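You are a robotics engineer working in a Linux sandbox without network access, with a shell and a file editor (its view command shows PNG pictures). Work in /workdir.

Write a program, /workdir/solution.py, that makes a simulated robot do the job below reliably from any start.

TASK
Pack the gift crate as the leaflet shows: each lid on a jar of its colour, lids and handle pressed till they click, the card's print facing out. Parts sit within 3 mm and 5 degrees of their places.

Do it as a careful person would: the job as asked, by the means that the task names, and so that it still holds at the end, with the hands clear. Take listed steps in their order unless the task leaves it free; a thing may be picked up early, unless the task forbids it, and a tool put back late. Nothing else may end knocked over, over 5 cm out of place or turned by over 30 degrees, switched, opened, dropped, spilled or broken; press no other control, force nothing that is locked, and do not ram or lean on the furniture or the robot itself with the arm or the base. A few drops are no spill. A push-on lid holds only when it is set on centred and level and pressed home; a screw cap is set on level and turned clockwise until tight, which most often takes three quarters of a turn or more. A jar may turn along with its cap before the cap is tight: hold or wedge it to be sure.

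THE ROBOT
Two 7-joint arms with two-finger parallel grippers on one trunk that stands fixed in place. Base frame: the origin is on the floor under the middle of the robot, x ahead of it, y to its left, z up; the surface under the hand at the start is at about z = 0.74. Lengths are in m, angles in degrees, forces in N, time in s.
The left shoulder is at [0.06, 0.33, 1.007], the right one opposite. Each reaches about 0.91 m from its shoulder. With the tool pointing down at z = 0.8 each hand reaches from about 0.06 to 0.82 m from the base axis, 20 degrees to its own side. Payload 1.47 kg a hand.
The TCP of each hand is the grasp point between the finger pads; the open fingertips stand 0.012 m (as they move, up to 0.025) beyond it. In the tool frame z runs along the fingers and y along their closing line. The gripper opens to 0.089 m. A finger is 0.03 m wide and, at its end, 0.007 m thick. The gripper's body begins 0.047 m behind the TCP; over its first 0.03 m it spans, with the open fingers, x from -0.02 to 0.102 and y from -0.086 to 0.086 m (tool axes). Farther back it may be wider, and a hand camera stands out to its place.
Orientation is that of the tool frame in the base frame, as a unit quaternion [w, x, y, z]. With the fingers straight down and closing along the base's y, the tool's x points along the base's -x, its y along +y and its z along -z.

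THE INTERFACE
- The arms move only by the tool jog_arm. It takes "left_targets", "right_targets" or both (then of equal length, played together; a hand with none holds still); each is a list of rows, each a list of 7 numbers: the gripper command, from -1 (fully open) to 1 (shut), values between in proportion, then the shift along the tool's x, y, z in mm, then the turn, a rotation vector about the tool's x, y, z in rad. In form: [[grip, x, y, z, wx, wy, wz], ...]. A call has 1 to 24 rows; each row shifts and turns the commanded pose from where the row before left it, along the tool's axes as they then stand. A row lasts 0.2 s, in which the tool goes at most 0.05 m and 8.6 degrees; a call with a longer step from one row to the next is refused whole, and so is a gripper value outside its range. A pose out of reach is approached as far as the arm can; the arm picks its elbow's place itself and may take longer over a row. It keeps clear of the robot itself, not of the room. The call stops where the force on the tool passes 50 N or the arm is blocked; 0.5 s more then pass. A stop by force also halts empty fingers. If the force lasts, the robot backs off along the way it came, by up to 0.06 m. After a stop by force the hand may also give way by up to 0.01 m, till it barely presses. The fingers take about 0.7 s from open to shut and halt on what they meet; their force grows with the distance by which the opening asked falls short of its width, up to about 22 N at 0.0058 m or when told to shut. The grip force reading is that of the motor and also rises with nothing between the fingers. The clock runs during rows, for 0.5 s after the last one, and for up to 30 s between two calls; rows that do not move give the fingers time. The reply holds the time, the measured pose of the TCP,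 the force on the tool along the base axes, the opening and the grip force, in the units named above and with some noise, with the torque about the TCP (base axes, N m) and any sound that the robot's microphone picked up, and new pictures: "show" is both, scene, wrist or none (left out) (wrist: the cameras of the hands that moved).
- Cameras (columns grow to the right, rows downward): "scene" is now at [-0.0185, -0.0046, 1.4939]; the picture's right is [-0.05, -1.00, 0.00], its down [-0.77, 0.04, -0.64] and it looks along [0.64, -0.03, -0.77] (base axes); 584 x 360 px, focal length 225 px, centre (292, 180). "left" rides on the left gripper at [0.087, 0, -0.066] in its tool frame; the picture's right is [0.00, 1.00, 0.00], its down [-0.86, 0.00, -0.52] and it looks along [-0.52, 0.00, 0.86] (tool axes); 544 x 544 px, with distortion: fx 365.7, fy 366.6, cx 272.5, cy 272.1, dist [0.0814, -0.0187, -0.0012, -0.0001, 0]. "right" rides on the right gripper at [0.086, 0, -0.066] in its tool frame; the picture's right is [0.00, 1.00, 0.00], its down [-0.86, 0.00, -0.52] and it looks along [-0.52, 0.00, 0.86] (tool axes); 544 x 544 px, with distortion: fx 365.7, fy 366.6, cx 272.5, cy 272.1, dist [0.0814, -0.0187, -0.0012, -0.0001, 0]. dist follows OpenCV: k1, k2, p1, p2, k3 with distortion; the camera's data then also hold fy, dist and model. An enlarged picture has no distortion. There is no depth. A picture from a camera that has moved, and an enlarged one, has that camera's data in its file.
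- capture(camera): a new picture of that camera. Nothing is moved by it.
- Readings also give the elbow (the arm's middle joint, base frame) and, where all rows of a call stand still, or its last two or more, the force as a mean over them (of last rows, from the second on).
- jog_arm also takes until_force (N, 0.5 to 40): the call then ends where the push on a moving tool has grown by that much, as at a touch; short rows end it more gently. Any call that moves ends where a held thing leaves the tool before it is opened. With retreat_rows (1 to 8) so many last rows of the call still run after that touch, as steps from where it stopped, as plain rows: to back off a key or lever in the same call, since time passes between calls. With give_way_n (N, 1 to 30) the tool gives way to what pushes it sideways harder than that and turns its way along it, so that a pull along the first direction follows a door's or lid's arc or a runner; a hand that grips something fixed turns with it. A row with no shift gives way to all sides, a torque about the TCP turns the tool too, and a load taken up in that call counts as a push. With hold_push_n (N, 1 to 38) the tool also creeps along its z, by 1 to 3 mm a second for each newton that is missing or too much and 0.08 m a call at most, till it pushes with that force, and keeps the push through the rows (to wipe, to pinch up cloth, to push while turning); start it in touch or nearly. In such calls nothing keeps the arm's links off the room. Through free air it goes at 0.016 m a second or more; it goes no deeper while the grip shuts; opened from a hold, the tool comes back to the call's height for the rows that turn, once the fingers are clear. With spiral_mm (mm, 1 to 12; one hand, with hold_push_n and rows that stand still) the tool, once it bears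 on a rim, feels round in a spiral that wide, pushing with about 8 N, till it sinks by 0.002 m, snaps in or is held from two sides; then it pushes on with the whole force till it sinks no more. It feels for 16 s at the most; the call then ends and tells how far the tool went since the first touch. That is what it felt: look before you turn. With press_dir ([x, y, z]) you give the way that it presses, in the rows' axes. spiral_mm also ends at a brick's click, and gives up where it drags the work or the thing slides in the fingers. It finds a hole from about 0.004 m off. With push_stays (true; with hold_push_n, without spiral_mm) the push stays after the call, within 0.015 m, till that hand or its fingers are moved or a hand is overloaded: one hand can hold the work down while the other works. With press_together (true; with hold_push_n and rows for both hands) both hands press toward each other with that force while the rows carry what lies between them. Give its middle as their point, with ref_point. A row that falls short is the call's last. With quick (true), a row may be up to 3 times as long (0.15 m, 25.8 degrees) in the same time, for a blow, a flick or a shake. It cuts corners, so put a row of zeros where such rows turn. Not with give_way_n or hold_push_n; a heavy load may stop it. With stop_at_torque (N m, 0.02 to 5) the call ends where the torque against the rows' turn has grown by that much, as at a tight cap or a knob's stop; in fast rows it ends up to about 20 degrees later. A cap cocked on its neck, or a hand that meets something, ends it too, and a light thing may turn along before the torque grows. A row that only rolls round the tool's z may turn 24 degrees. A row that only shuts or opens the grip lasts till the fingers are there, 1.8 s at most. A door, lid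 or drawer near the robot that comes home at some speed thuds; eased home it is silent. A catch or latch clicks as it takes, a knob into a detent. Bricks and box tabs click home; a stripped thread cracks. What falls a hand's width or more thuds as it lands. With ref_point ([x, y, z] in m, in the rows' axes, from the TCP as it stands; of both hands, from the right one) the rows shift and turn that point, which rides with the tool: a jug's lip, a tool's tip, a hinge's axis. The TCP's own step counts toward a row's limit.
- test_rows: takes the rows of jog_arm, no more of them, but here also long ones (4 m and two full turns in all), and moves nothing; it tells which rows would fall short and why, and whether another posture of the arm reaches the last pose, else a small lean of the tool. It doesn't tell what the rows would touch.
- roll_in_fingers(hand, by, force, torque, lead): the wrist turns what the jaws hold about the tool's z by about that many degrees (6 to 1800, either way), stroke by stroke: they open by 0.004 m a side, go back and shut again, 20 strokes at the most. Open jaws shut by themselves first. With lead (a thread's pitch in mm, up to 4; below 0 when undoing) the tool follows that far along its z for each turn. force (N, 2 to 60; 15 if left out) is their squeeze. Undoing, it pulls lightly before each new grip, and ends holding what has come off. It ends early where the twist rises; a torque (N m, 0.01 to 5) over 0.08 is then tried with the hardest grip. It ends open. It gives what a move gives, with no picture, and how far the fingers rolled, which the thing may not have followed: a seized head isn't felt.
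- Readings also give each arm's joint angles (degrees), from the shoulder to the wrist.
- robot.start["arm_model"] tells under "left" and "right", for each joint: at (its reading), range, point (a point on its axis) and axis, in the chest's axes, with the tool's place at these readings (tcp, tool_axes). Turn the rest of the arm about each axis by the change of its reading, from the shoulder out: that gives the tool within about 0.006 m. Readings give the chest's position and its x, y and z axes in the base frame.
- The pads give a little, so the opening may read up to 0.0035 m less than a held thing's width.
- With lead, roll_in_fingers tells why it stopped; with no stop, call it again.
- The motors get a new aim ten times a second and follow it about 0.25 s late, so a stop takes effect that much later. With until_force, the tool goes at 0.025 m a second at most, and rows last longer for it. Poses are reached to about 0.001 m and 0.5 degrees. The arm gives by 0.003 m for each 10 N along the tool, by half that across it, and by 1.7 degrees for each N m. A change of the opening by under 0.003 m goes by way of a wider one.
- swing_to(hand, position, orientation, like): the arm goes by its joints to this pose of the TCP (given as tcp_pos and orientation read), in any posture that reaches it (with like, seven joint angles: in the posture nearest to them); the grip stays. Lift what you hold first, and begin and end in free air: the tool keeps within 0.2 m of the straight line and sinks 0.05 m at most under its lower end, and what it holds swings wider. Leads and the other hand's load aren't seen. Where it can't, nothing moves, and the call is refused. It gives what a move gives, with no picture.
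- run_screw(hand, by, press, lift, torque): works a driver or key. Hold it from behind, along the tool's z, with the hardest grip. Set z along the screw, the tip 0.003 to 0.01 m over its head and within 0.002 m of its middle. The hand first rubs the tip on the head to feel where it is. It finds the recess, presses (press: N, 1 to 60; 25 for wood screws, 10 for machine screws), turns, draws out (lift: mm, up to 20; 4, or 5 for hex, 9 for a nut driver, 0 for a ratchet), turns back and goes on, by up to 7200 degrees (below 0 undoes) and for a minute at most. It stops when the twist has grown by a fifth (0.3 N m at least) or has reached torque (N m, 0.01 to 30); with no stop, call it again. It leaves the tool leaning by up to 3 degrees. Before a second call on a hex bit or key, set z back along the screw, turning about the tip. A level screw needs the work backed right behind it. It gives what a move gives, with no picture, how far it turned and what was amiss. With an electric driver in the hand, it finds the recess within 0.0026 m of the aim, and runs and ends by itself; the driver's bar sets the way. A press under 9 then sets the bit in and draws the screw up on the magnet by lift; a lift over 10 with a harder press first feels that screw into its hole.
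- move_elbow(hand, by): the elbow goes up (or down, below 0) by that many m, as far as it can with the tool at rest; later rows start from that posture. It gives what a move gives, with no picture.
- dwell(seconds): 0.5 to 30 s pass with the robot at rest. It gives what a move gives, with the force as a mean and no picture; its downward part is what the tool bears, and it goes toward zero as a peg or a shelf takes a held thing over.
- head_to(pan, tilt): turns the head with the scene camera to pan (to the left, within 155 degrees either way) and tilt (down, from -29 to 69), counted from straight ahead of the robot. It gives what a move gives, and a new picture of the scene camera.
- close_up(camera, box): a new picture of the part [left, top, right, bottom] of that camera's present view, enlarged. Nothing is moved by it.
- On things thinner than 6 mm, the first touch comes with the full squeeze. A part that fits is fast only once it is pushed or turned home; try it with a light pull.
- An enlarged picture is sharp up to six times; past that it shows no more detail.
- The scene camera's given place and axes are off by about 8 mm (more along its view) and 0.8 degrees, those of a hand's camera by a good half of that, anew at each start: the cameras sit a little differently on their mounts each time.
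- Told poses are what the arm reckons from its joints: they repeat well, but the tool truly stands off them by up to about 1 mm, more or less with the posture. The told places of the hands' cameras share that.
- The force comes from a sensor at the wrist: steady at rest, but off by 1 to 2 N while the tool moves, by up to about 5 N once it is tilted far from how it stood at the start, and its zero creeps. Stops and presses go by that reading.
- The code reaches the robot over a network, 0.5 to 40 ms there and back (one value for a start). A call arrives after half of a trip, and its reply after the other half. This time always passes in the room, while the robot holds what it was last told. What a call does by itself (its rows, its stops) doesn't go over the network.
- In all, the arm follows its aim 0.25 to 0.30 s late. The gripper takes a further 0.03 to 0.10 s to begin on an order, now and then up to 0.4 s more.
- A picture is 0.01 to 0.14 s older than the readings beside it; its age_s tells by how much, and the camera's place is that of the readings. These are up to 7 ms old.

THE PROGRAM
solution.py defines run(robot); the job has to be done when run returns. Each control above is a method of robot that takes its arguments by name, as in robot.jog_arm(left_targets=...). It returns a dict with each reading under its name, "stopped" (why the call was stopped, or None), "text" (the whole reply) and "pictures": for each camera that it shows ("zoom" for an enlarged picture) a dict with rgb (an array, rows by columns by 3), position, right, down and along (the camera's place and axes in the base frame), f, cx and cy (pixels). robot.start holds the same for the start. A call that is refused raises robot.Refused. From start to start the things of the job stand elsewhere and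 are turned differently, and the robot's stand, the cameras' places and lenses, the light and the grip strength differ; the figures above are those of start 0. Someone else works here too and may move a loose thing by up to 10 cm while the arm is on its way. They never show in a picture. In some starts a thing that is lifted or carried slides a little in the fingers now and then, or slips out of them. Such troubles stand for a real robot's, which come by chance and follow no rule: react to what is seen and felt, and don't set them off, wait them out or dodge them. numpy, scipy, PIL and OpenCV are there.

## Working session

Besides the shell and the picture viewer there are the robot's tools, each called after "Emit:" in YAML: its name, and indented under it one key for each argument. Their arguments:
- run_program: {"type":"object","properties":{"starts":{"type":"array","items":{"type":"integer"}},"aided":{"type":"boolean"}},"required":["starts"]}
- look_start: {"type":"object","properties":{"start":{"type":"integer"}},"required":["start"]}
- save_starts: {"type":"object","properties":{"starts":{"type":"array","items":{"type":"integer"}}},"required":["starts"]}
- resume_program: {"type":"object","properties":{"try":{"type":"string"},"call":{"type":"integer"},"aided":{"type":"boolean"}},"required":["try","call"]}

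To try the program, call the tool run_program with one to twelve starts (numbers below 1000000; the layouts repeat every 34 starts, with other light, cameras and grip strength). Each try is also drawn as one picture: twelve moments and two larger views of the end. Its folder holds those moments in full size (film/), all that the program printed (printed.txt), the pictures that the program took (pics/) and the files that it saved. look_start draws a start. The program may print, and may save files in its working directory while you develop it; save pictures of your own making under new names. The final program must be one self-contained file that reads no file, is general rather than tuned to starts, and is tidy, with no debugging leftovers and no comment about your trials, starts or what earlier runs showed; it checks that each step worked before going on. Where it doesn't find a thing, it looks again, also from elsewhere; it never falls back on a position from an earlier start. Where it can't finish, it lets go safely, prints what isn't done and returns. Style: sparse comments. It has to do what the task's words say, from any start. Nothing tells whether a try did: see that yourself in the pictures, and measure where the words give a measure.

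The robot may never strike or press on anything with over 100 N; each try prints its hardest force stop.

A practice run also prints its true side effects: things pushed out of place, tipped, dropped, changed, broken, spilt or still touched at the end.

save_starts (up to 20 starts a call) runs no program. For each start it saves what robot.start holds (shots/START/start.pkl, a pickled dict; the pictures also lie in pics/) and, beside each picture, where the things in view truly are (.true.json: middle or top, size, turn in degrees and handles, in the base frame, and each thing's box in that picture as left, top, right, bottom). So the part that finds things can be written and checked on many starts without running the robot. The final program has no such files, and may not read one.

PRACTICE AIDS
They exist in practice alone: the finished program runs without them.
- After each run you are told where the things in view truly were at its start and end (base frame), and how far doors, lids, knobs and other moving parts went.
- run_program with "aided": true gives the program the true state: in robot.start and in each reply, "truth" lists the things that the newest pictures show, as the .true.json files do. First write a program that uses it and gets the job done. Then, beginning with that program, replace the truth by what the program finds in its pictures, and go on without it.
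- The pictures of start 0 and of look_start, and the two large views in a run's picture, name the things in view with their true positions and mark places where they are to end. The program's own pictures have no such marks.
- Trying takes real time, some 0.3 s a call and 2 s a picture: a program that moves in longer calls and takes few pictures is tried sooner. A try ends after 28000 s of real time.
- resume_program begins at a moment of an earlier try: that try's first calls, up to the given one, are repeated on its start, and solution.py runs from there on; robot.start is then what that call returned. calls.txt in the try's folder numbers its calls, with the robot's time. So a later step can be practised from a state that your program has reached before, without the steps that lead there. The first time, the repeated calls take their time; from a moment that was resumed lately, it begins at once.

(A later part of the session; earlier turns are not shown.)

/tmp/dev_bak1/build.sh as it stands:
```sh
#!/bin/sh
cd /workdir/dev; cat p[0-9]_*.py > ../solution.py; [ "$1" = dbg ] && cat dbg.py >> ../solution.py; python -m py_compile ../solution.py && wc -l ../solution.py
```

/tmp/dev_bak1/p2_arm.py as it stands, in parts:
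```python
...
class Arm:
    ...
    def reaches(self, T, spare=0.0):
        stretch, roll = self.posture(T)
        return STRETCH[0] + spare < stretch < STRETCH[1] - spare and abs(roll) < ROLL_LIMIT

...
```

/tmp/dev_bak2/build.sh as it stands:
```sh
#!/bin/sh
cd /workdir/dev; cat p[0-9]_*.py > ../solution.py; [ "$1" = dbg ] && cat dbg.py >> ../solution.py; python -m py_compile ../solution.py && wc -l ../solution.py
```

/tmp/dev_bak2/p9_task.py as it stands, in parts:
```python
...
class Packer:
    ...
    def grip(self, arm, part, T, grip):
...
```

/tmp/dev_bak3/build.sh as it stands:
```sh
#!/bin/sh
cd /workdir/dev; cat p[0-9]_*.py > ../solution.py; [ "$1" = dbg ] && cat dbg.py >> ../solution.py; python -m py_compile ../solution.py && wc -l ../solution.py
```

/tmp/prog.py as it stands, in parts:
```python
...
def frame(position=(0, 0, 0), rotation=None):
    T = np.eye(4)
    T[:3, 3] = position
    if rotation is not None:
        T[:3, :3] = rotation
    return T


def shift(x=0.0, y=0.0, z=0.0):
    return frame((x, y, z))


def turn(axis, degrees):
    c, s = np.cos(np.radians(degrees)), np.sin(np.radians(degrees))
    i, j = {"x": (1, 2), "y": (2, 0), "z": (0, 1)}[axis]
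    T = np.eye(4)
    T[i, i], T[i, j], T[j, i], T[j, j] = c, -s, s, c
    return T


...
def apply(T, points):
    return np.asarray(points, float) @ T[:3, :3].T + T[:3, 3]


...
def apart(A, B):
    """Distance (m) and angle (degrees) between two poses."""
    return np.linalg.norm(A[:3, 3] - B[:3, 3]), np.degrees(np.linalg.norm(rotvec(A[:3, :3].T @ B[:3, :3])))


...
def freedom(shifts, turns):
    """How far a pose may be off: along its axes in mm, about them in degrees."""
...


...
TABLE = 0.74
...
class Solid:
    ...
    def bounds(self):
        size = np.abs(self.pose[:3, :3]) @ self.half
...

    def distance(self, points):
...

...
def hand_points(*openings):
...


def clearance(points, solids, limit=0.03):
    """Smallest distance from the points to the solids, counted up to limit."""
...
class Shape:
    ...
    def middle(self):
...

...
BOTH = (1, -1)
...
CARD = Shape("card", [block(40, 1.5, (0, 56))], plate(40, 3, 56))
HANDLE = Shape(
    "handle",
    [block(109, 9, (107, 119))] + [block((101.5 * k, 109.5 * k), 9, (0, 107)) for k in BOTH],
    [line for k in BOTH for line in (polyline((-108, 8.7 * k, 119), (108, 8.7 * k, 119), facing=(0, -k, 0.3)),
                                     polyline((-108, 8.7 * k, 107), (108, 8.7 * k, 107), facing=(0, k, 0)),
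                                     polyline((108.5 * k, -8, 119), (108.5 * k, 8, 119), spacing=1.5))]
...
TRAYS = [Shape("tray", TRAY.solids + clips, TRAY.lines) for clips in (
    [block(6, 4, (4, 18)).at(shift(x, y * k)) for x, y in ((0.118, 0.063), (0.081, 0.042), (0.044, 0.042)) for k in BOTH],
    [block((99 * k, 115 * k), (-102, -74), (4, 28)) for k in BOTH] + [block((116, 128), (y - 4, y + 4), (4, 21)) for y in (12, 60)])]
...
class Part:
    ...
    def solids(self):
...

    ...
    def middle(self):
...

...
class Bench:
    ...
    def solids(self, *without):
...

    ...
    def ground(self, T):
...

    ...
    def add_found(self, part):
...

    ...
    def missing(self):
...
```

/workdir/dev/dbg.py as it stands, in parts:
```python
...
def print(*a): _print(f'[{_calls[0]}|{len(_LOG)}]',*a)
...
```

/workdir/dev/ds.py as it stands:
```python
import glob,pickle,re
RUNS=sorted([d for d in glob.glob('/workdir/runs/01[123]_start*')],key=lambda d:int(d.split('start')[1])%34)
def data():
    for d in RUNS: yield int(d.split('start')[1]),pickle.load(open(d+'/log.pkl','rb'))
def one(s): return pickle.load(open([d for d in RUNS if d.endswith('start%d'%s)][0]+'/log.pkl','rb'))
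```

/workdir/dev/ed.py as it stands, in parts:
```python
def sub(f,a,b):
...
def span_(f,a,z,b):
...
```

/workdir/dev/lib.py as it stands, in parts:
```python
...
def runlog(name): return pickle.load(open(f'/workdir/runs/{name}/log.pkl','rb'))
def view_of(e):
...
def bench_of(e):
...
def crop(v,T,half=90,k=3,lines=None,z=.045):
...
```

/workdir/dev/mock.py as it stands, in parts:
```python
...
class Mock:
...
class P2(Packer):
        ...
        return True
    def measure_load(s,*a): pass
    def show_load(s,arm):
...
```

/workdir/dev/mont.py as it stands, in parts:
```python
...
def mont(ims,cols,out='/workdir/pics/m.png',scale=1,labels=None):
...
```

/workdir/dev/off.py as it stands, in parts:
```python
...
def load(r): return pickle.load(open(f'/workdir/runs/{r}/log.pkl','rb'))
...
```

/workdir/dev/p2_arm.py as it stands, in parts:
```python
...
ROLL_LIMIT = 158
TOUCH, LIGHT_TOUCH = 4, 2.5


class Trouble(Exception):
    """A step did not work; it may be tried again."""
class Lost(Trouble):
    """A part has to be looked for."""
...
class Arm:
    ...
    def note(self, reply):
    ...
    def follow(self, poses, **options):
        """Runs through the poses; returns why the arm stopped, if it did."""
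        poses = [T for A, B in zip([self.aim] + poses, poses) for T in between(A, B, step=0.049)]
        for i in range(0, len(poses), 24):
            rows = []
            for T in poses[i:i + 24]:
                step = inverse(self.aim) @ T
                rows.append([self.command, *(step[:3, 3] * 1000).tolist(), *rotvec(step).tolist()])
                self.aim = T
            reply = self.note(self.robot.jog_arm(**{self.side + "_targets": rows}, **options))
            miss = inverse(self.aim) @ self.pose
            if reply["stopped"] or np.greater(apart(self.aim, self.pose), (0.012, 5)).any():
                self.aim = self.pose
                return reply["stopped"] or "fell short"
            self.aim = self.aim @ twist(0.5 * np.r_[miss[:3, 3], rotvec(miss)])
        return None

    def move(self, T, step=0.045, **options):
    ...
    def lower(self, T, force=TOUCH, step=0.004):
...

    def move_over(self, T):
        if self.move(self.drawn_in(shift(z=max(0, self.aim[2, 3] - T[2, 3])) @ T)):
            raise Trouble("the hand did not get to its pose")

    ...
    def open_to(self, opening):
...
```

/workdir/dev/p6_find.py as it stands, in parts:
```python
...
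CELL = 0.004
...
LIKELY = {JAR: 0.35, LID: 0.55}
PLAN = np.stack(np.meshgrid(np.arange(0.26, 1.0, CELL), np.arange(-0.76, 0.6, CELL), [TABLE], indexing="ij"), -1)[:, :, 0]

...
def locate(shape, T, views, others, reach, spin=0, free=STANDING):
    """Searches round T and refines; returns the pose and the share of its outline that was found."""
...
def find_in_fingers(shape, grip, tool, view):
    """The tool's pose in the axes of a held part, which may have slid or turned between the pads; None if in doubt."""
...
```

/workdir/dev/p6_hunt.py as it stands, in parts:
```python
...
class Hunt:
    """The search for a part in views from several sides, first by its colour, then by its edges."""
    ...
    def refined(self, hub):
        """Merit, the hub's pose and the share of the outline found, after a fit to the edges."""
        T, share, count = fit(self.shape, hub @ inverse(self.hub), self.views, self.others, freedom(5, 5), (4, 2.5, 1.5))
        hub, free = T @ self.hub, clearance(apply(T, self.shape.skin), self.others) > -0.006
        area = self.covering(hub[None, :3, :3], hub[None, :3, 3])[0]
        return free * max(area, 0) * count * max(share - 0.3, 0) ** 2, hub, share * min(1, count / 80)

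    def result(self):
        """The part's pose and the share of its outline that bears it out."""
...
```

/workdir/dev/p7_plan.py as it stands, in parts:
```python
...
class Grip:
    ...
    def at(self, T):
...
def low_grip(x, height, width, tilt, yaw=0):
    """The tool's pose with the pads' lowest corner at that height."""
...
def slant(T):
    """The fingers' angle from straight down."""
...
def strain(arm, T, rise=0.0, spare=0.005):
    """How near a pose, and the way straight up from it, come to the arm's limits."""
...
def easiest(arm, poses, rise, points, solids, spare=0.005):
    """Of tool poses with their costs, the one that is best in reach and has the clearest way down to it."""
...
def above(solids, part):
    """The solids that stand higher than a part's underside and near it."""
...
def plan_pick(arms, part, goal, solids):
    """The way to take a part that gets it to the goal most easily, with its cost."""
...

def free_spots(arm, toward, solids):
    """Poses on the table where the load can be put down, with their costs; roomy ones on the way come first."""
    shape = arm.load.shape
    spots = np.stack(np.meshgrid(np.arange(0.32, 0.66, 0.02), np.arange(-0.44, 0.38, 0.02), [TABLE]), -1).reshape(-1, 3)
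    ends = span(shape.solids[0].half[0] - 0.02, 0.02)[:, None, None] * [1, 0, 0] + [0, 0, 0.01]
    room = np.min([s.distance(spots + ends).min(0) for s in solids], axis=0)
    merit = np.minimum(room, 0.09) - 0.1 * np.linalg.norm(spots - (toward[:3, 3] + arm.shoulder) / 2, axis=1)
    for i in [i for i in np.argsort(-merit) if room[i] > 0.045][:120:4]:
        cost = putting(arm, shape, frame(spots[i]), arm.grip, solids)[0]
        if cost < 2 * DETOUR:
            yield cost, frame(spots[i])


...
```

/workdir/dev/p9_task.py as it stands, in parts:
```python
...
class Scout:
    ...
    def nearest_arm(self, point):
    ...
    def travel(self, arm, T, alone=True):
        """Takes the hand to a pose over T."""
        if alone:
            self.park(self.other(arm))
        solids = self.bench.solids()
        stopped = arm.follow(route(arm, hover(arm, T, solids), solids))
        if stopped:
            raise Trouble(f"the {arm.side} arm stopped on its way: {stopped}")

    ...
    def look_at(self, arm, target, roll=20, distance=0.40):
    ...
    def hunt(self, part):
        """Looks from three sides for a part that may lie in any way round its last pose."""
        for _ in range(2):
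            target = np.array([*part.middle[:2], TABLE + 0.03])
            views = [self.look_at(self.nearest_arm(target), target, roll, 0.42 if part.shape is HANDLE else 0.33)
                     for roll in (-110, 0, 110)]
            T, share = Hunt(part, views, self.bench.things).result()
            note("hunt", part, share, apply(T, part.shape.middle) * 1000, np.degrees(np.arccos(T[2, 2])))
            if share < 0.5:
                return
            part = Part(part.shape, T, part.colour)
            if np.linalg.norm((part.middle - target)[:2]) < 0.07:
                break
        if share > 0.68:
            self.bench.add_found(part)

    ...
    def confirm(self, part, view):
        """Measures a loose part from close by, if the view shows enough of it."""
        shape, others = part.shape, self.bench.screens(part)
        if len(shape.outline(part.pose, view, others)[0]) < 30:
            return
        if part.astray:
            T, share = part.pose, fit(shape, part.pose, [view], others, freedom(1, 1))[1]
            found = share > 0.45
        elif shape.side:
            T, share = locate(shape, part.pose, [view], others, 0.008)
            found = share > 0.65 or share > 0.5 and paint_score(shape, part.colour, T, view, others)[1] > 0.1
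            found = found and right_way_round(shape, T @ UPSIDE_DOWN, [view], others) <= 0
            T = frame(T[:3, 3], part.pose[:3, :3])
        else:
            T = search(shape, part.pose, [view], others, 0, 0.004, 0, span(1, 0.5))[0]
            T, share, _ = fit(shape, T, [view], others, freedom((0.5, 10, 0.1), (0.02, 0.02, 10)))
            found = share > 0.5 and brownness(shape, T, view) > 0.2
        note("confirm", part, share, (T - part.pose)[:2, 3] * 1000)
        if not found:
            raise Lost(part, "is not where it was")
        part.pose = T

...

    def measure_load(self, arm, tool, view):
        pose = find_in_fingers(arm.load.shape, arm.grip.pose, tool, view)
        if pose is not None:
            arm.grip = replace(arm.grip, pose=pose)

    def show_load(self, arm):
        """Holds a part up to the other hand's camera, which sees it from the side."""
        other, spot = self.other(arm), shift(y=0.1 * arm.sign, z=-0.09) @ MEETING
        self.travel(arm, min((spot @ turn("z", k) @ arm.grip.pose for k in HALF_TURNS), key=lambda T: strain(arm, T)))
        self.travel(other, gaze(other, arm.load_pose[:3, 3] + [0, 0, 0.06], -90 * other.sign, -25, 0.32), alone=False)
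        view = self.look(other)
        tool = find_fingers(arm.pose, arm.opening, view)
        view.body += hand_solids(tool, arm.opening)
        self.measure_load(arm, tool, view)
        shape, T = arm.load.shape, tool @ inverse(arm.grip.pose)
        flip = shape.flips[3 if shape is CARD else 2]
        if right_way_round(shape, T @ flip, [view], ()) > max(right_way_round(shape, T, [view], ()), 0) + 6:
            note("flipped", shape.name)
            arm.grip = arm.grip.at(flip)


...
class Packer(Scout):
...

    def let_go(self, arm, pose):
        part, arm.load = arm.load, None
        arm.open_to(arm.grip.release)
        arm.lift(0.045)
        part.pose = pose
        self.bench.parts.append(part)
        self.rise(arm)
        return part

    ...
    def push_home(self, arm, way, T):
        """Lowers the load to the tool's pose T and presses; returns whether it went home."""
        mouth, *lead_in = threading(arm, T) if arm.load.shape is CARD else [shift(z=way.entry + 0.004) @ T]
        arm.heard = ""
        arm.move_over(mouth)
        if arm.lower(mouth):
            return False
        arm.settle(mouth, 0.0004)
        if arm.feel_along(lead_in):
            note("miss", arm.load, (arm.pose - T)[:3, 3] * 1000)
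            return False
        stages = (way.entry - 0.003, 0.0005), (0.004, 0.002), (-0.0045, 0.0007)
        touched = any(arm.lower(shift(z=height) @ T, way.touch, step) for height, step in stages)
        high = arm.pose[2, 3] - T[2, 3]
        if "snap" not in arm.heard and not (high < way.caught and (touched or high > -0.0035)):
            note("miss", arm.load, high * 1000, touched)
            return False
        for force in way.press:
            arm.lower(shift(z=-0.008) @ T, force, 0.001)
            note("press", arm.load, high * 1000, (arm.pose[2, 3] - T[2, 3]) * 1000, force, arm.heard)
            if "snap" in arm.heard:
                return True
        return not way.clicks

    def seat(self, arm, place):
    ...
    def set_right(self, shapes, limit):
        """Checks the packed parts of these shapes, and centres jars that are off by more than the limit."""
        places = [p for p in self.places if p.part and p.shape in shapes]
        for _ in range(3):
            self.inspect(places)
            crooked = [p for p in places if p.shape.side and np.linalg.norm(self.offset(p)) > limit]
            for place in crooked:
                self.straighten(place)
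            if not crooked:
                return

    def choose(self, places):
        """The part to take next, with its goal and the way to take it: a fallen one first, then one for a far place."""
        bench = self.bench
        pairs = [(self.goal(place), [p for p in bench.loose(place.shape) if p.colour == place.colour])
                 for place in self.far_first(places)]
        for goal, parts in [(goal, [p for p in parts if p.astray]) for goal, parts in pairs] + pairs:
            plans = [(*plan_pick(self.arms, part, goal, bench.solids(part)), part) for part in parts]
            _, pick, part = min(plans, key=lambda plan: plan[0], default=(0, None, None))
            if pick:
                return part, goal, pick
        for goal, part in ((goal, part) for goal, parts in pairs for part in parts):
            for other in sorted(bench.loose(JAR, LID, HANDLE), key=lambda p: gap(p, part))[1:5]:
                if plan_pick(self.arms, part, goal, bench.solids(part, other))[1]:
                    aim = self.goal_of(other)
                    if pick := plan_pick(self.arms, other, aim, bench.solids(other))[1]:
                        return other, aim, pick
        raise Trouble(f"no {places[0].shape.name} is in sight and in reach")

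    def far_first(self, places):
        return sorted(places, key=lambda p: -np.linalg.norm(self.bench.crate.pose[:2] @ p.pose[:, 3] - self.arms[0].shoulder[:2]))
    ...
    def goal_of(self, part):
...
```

```bash
cd /workdir/dev && python - <<'EOF'
from lib import *
from PIL import Image
import glob
print(sorted(os.listdir('../runs/022_start76/pics'))[:3])
f=sorted(glob.glob('../runs/022_start76/pics/*scene.png'))
print(f[:3],os.listdir('../runs/022_start76/film')[:20])
L=runlog('022_start81')
mont([Image.open(f[0]).resize((1168,720)).crop((40,0,1128,544)).crop((0,0,544,544)),Image.open(f[0]).resize((1168,720)).crop((584,0,1128,544))]+[L[i]['pic']['rgb'] for i in (21,22,23)],3)
EOF
```

```text
['000_left.json', '000_left.png', '000_right.json']
['../runs/022_start76/pics/000_scene.png', '../runs/022_start76/pics/004_scene.png', '../runs/022_start76/pics/812_scene.png'] ['10_1308s.png', '01_47s.png', '03_149s.png', '07_712s.png', '09_1106s.png', '08_889s.png', '00_0s.png', '02_87s.png', '11_1491s.png', '04_247s.png', '05_350s.png', '06_544s.png']
```

View /workdir/pics/m.png

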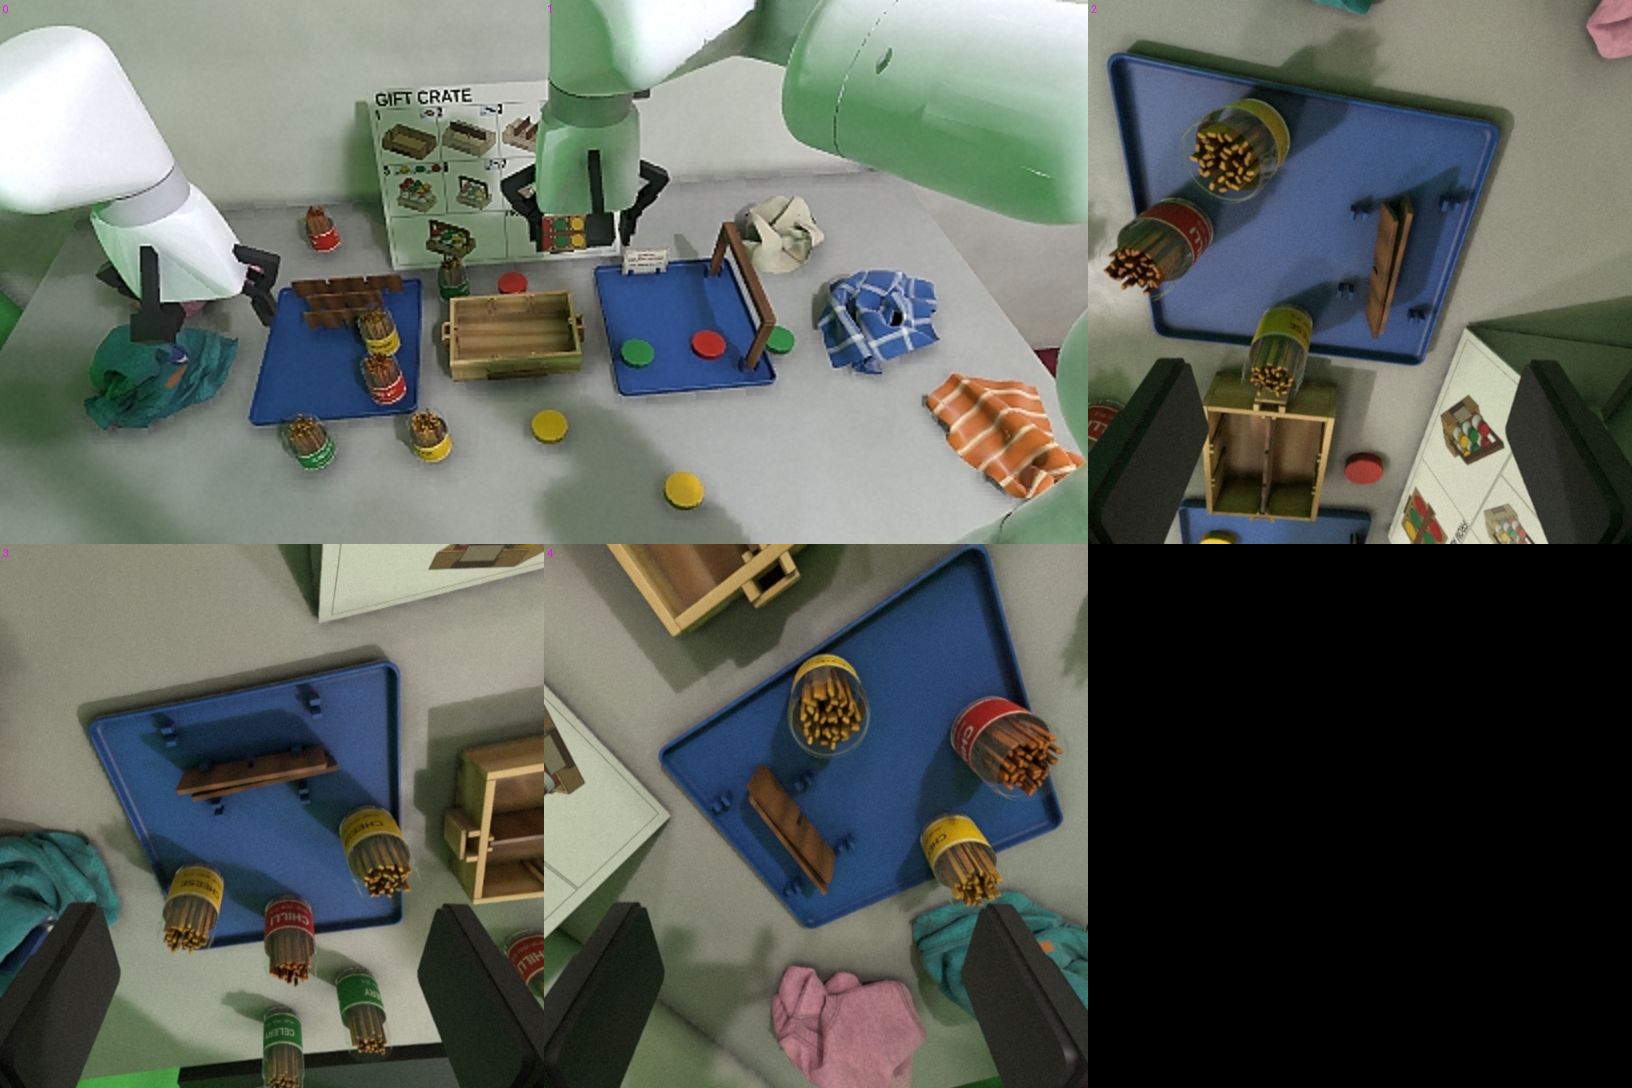

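```bash
cd /workdir/dev && python - <<'EOF'
import pickle
T=pickle.load(open('/workdir/runs/021_start42/trace.pkl','rb'))
for c,name,k,r in T:
    if c in (674,675,676,758,759,760,761):
        t=r['text'];i=t.find('head pan')
        print(c,name,{a:(len(b) if isinstance(b,list) else b) for a,b in k.items()},r.get('left_tcp_pos'),r['stopped'],[x for x in r if x not in T[5][3]],repr(t[i:][:400]),repr(t[:60]))
EOF
```

```text
674 jog_arm {'left_targets': 17} [0.1896, -0.2641, 1.0033] None ['left hand out of reach, approached as far as the arm can', "left joints allow a turn about the tool's z of"] 'head pan, tilt: [-5.9, 52.0]' 't: 1111.2\nleft_tcp_pos: [0.1896, -0.2641, 1.0033]\nleft_orien'
675 jog_arm {'left_targets': 1} [0.189, -0.261, 1.0029] None ["left joints allow a turn about the tool's z of"] 'head pan, tilt: [-5.9, 52.0]' 't: 1112.1\nleft_tcp_pos: [0.189, -0.261, 1.0029]\nleft_orienta'
676 jog_arm {'left_targets': 22} [0.3374, 0.5992, 1.0255] None ["left joints allow a turn about the tool's z of"] 'head pan, tilt: [-5.9, 52.0]' 't: 1117.9\nleft_tcp_pos: [0.3374, 0.5992, 1.0255]\nleft_orient'
758 jog_arm {'left_targets': 17} [0.1801, -0.2683, 1.0349] None ['left hand out of reach, approached as far as the arm can', "left joints allow a turn about the tool's z of"] 'head pan, tilt: [-5.9, 52.0]' 't: 1244.4\nleft_tcp_pos: [0.1801, -0.2683, 1.0349]\nleft_orien'
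759 jog_arm {'left_targets': 1} [0.18, -0.2683, 1.0347] None ["left joints allow a turn about the tool's z of"] 'head pan, tilt: [-5.9, 52.0]' 't: 1245.2\nleft_tcp_pos: [0.18, -0.2683, 1.0347]\nleft_orienta'
760 jog_arm {'left_targets': 22} [0.1801, -0.2662, 1.0347] None ['left hand out of reach, approached as far as the arm can', "left joints allow a turn about the tool's z of"] 'head pan, tilt: [-5.9, 52.0]' 't: 1246.2\nleft_tcp_pos: [0.1801, -0.2662, 1.0347]\nleft_orien'
761 swing_to {'hand': 'left', 'position': 3, 'orientation': 4, 'like': 7} [0.3396, 0.6006, 1.0302] None [] 'head pan, tilt: [-5.9, 52.0]' 't: 1249.1\nleft_tcp_pos: [0.3396, 0.6006, 1.0302]\nleft_orient'
```

```bash
cd /workdir/dev && cat > _e.py <<'EOF'
from ed import *
f='p9_task.py'
sub('p2_arm.py','TOUCH, LIGHT_TOUCH = 4, 2.5\n','TOUCH, LIGHT_TOUCH = 4, 2.5\nFELL_SHORT = "fell short"\n')
sub('p2_arm.py','return reply["stopped"] or "fell short"','return reply["stopped"] or FELL_SHORT')
sub('p2_arm.py','''    def move_over(self, T):''','''    def rub(self, way):
        """Moves by a level vector while pressing lightly down."""
        self.move(frame(way) @ self.aim, step=0.003, hold_push_n=3, press_dir=(-self.aim[2, :3]).tolist())
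        self.aim = self.pose

    def move_over(self, T):''')
sub(f,'        if stopped:\n            raise Trouble(f"the {arm.side} arm','        if stopped not in (None, FELL_SHORT):\n            raise Trouble(f"the {arm.side} arm')
sub(f,'''        """Takes the hand to a pose over T."""''','''        """Takes the hand to a pose over T, or as near as it reaches."""''')
span_(f,'''        for _ in range(2):
            target = np.array([*part.middle''','''        if share > 0.68''','''        for _ in range(3):
            target = np.array([*part.middle[:2], TABLE + 0.03])
            views = [self.look_at(self.nearest_arm(target), target, roll, 0.42 if part.shape is HANDLE else 0.33)
                     for roll in (-110, 0, 110)]
            T, share = Hunt(part, views, self.bench.things).result()
            note("hunt", part, share, apply(T, part.shape.middle) * 1000, np.degrees(np.arccos(T[2, 2])))
            part = Part(part.shape, T, part.colour)
            if share < 0.3 or share > 0.68 and np.linalg.norm((part.middle - target)[:2]) < 0.1:
                break
''')
sub(f,'''locate(shape, part.pose, [view], others, 0.008)
''','''locate(shape, part.pose, [view], others, 0.008, free=freedom((10, 10, 1.5), 0.02))
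''')
sub(f,'''            T = frame(T[:3, 3], part.pose[:3, :3])
''','''            T = frame((*T[:2, 3], max(T[2, 3], self.bench.ground(T)[2, 3])), part.pose[:3, :3])
''')
sub(f,'''    def measure_load(self, arm, tool, view):
        pose = find_in_fingers(arm.load.shape, arm.grip.pose, tool, view)
        if pose is not None:
''','''    def measure_load(self, arm, tool, view, least=(0, 0)):
        pose = find_in_fingers(arm.load.shape, arm.grip.pose, tool, view)
        if pose is not None and np.greater(apart(pose, arm.grip.pose), least).any():
''')
sub(f,'''        self.measure_load(arm, tool, view)
        shape, T''','''        self.measure_load(arm, tool, view, least=(0.0035, 1.2))
        shape, T''')
sub(f,'''        return not way.clicks
''','''        return not way.clicks and arm.pose[2, 3] - T[2, 3] < 0.012
''')
sub(f,'''                        return other, aim, pick
''','''                        return other, aim, pick
        for part in (part for _, parts in pairs for part in parts if part.astray):
            self.drag(part)
''')
sub(f,'''    def let_go(self, arm, pose):''','''    def drag(self, part):
        """Draws a fallen part with the shut fingers toward a spot where it can be gripped."""
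        plan = plan_drag(self.arms, part, self.bench.solids(part))
        if plan:
            arm, T, way = plan
            note("drag", part, T[:3, 3] * 1000, way * 1000, slant(T))
            arm.open_to(0)
            self.travel(arm, T)
            arm.move_over(T)
            if not arm.lower(shift(z=0.006) @ T):
                arm.lower(shift(z=-0.004) @ T, LIGHT_TOUCH, 0.001)
                arm.rub(way)
            part.pose = frame(way) @ part.pose
            raise Lost(part, "had to be dragged")

    def let_go(self, arm, pose):''')
sub('p7_plan.py','''def free_spots(''','''def plan_drag(arms, part, solids):
    """The arm, its pose on top of the part, and the way that gives the part more room and brings it nearer."""
    body, skin, points = part.solids[0], apply(part.pose, part.shape.skin), hand_points(0)
    line = body.pose[:3, 3] + np.outer(np.arange(0, 0.07, 0.0005), (0, 0, 1))
    top = line[body.distance(line) <= 0][-1]
    walls = [s for s in solids if s.bounds[1][2] > skin[:, 2].max() + 0.003]
    poses = [(tilt / 20, frame(top) @ low_grip(0, 0, 0, k * tilt, yaw))
             for yaw in range(0, 360, 30) for tilt in (0, 15, 30, 45) for k in BOTH]

    def merit(option):
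        arm, way = option
        far = max(0, np.linalg.norm((top + way - arm.shoulder)[:2]) - 0.62)
        return max(clearance(skin + way, above(solids, part)), 0) - far

    ways = [apply(turn("z", angle), (length, 0, 0)) for angle in range(0, 360, 15) for length in (0.025, 0.04)]
    ways = [way for way in ways if all(clearance(skin + f * way, walls) > min(0, clearance(skin, walls)) for f in (0.3, 0.6, 1))]
    for arm, way in sorted(itertools.product(arms, ways), key=merit, reverse=True):
        reached = [(cost, T) for cost, T in poses if strain(arm, frame(way) @ T) < np.inf]
        T = easiest(arm, reached, 0.01, points, solids + [s.at(frame(-way)) for s in walls])[1]
        if T is not None:
            return arm, T, way
    return None


def free_spots(''')
sub('p6_hunt.py','''clearance(apply(T, self.shape.skin), self.others) > -0.006''','''clearance(apply(T, [*self.shape.skin, self.hub[:3, 3]]), self.others) > -0.006''')
sub('p6_find.py','np.arange(0.26, 1.0, CELL), np.arange(-0.76, 0.6, CELL)','np.arange(0.2, 1.0, CELL), np.arange(-0.76, 0.7, CELL)')
sub('mock.py','def measure_load(s,*a): pass','def measure_load(s,*a,**k): pass')
EOF
python _e.py; rm _e.py; cat > t19.py <<'EOF'
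# drag plans for stuck parts: args run:logindex
from mock import *
for a in sys.argv[1:]:
    n,i=a.split(':');L=runlog(n);i=int(i);e=L[i];B=bench_of(e);B.furniture=B.furniture[:2];B.trays=[Part(s,p.pose) for s,p in zip(TRAYS,B.trays)]
    pk=Packer(Mock());pk.bench=B;B.arms=pk.arms
    if not any(abs(p.pose[2,2])<.99 for p in B.parts):
        sh=[s for s,c in B.missing()][0];f=f'/tmp/h_{n}_{i}.pkl'
        if not os.path.exists(f): pickle.dump(Hunt(Part(sh,B.trays[sh is CARD].pose@shift(.1)),[view_of(x) for x in L[i-2:i+1]],B.things).result(),open(f,'wb'))
        T,share=pickle.load(open(f,'rb'));B.add_found(Part(sh,T))
    for p in B.parts:
        if abs(p.pose[2,2])<.99:
            p.astray=True;t=time.time();r=plan_drag(pk.arms,p,B.solids(p))
            print(a,p,p.middle.round(3),r and (r[0].side,r[1][:3,3].round(3),round(slant(r[1])),r[2].round(3)),round(time.time()-t))
            if r: p.pose=frame(r[2])@p.pose;print('  then',plan_pick(pk.arms,p,pk.goal_of(p),B.solids(p))[0])
EOF
python t19.py 022_start70:24 022_start75:15 022_start74:117 022_start81:25
```

```text
022_start70:24 long divider [0.826 0.176 0.752] ('left', array([0.822, 0.176, 0.783]), 30, array([-0.039,  0.01 ,  0.   ])) 0
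  then inf
022_start75:15 long divider [0.767 0.229 0.748] ('left', array([0.766, 0.229, 0.778]), 15, array([-0.039,  0.01 ,  0.   ])) 0
  then inf
022_start74:117 card [ 0.692 -0.251  0.747] ('right', array([ 0.692, -0.251,  0.773]), 0, array([-0.028, -0.028,  0.   ])) 0
  then 27.845224699783014
022_start81:25 short divider [0.681 0.211 0.764] None 4
```

```bash
cd /workdir; ls; ls dev; cat dev/build.sh; wc -l dev/p[0-9]_*.py
```

```text
__pycache__
dev
pics
runs
shots
solution.py
start0
build.sh
cal.pkl
cal0.py
cal11.pkl
d1.py
dbg.py
drop.py
drop2.py
ds.py
e1.py
e2.py
e3.py
e4.py
e5.py
e6.py
e7.py
e8.py
ed.py
lib.py
m1.py
m2.py
mock.py
mont.py
off.py
p0_head.py
p1_model.py
p2_arm.py
p3_view.py
p4_shape.py
p5_fit.py
p6_find.py
p6_hunt.py
p7_plan.py
p8_bench.py
p9_task.py
t1.py
t10.py
t11.py
t12.py
t13.py
t14.py
t15.py
t16.py
t17.py
t18.py
t19.py
t2.py
t3.py
t4.py
t5.py
t6.py
t7.py
t8.py
t9.py
v.py
x1.py
x2.py
xlib.py
#!/bin/sh
# dbg [extra]: debug build; no argument: clean build (lines that start with note( are left out)
cd /workdir/dev
if [ "$1" = dbg ]; then cat p[0-9]_*.py dbg.py $2 > ../solution.py; else cat p[0-9]_*.py | grep -v '^ *note(' > ../solution.py; fi
python -m py_compile ../solution.py && wc -l ../solution.py
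    77 dev/p0_head.py
   133 dev/p1_model.py
   166 dev/p2_arm.py
   149 dev/p3_view.py
   192 dev/p4_shape.py
    99 dev/p5_fit.py
   161 dev/p6_find.py
    89 dev/p6_hunt.py
   324 dev/p7_plan.py
   133 dev/p8_bench.py
   602 dev/p9_task.py
  2125 total
```

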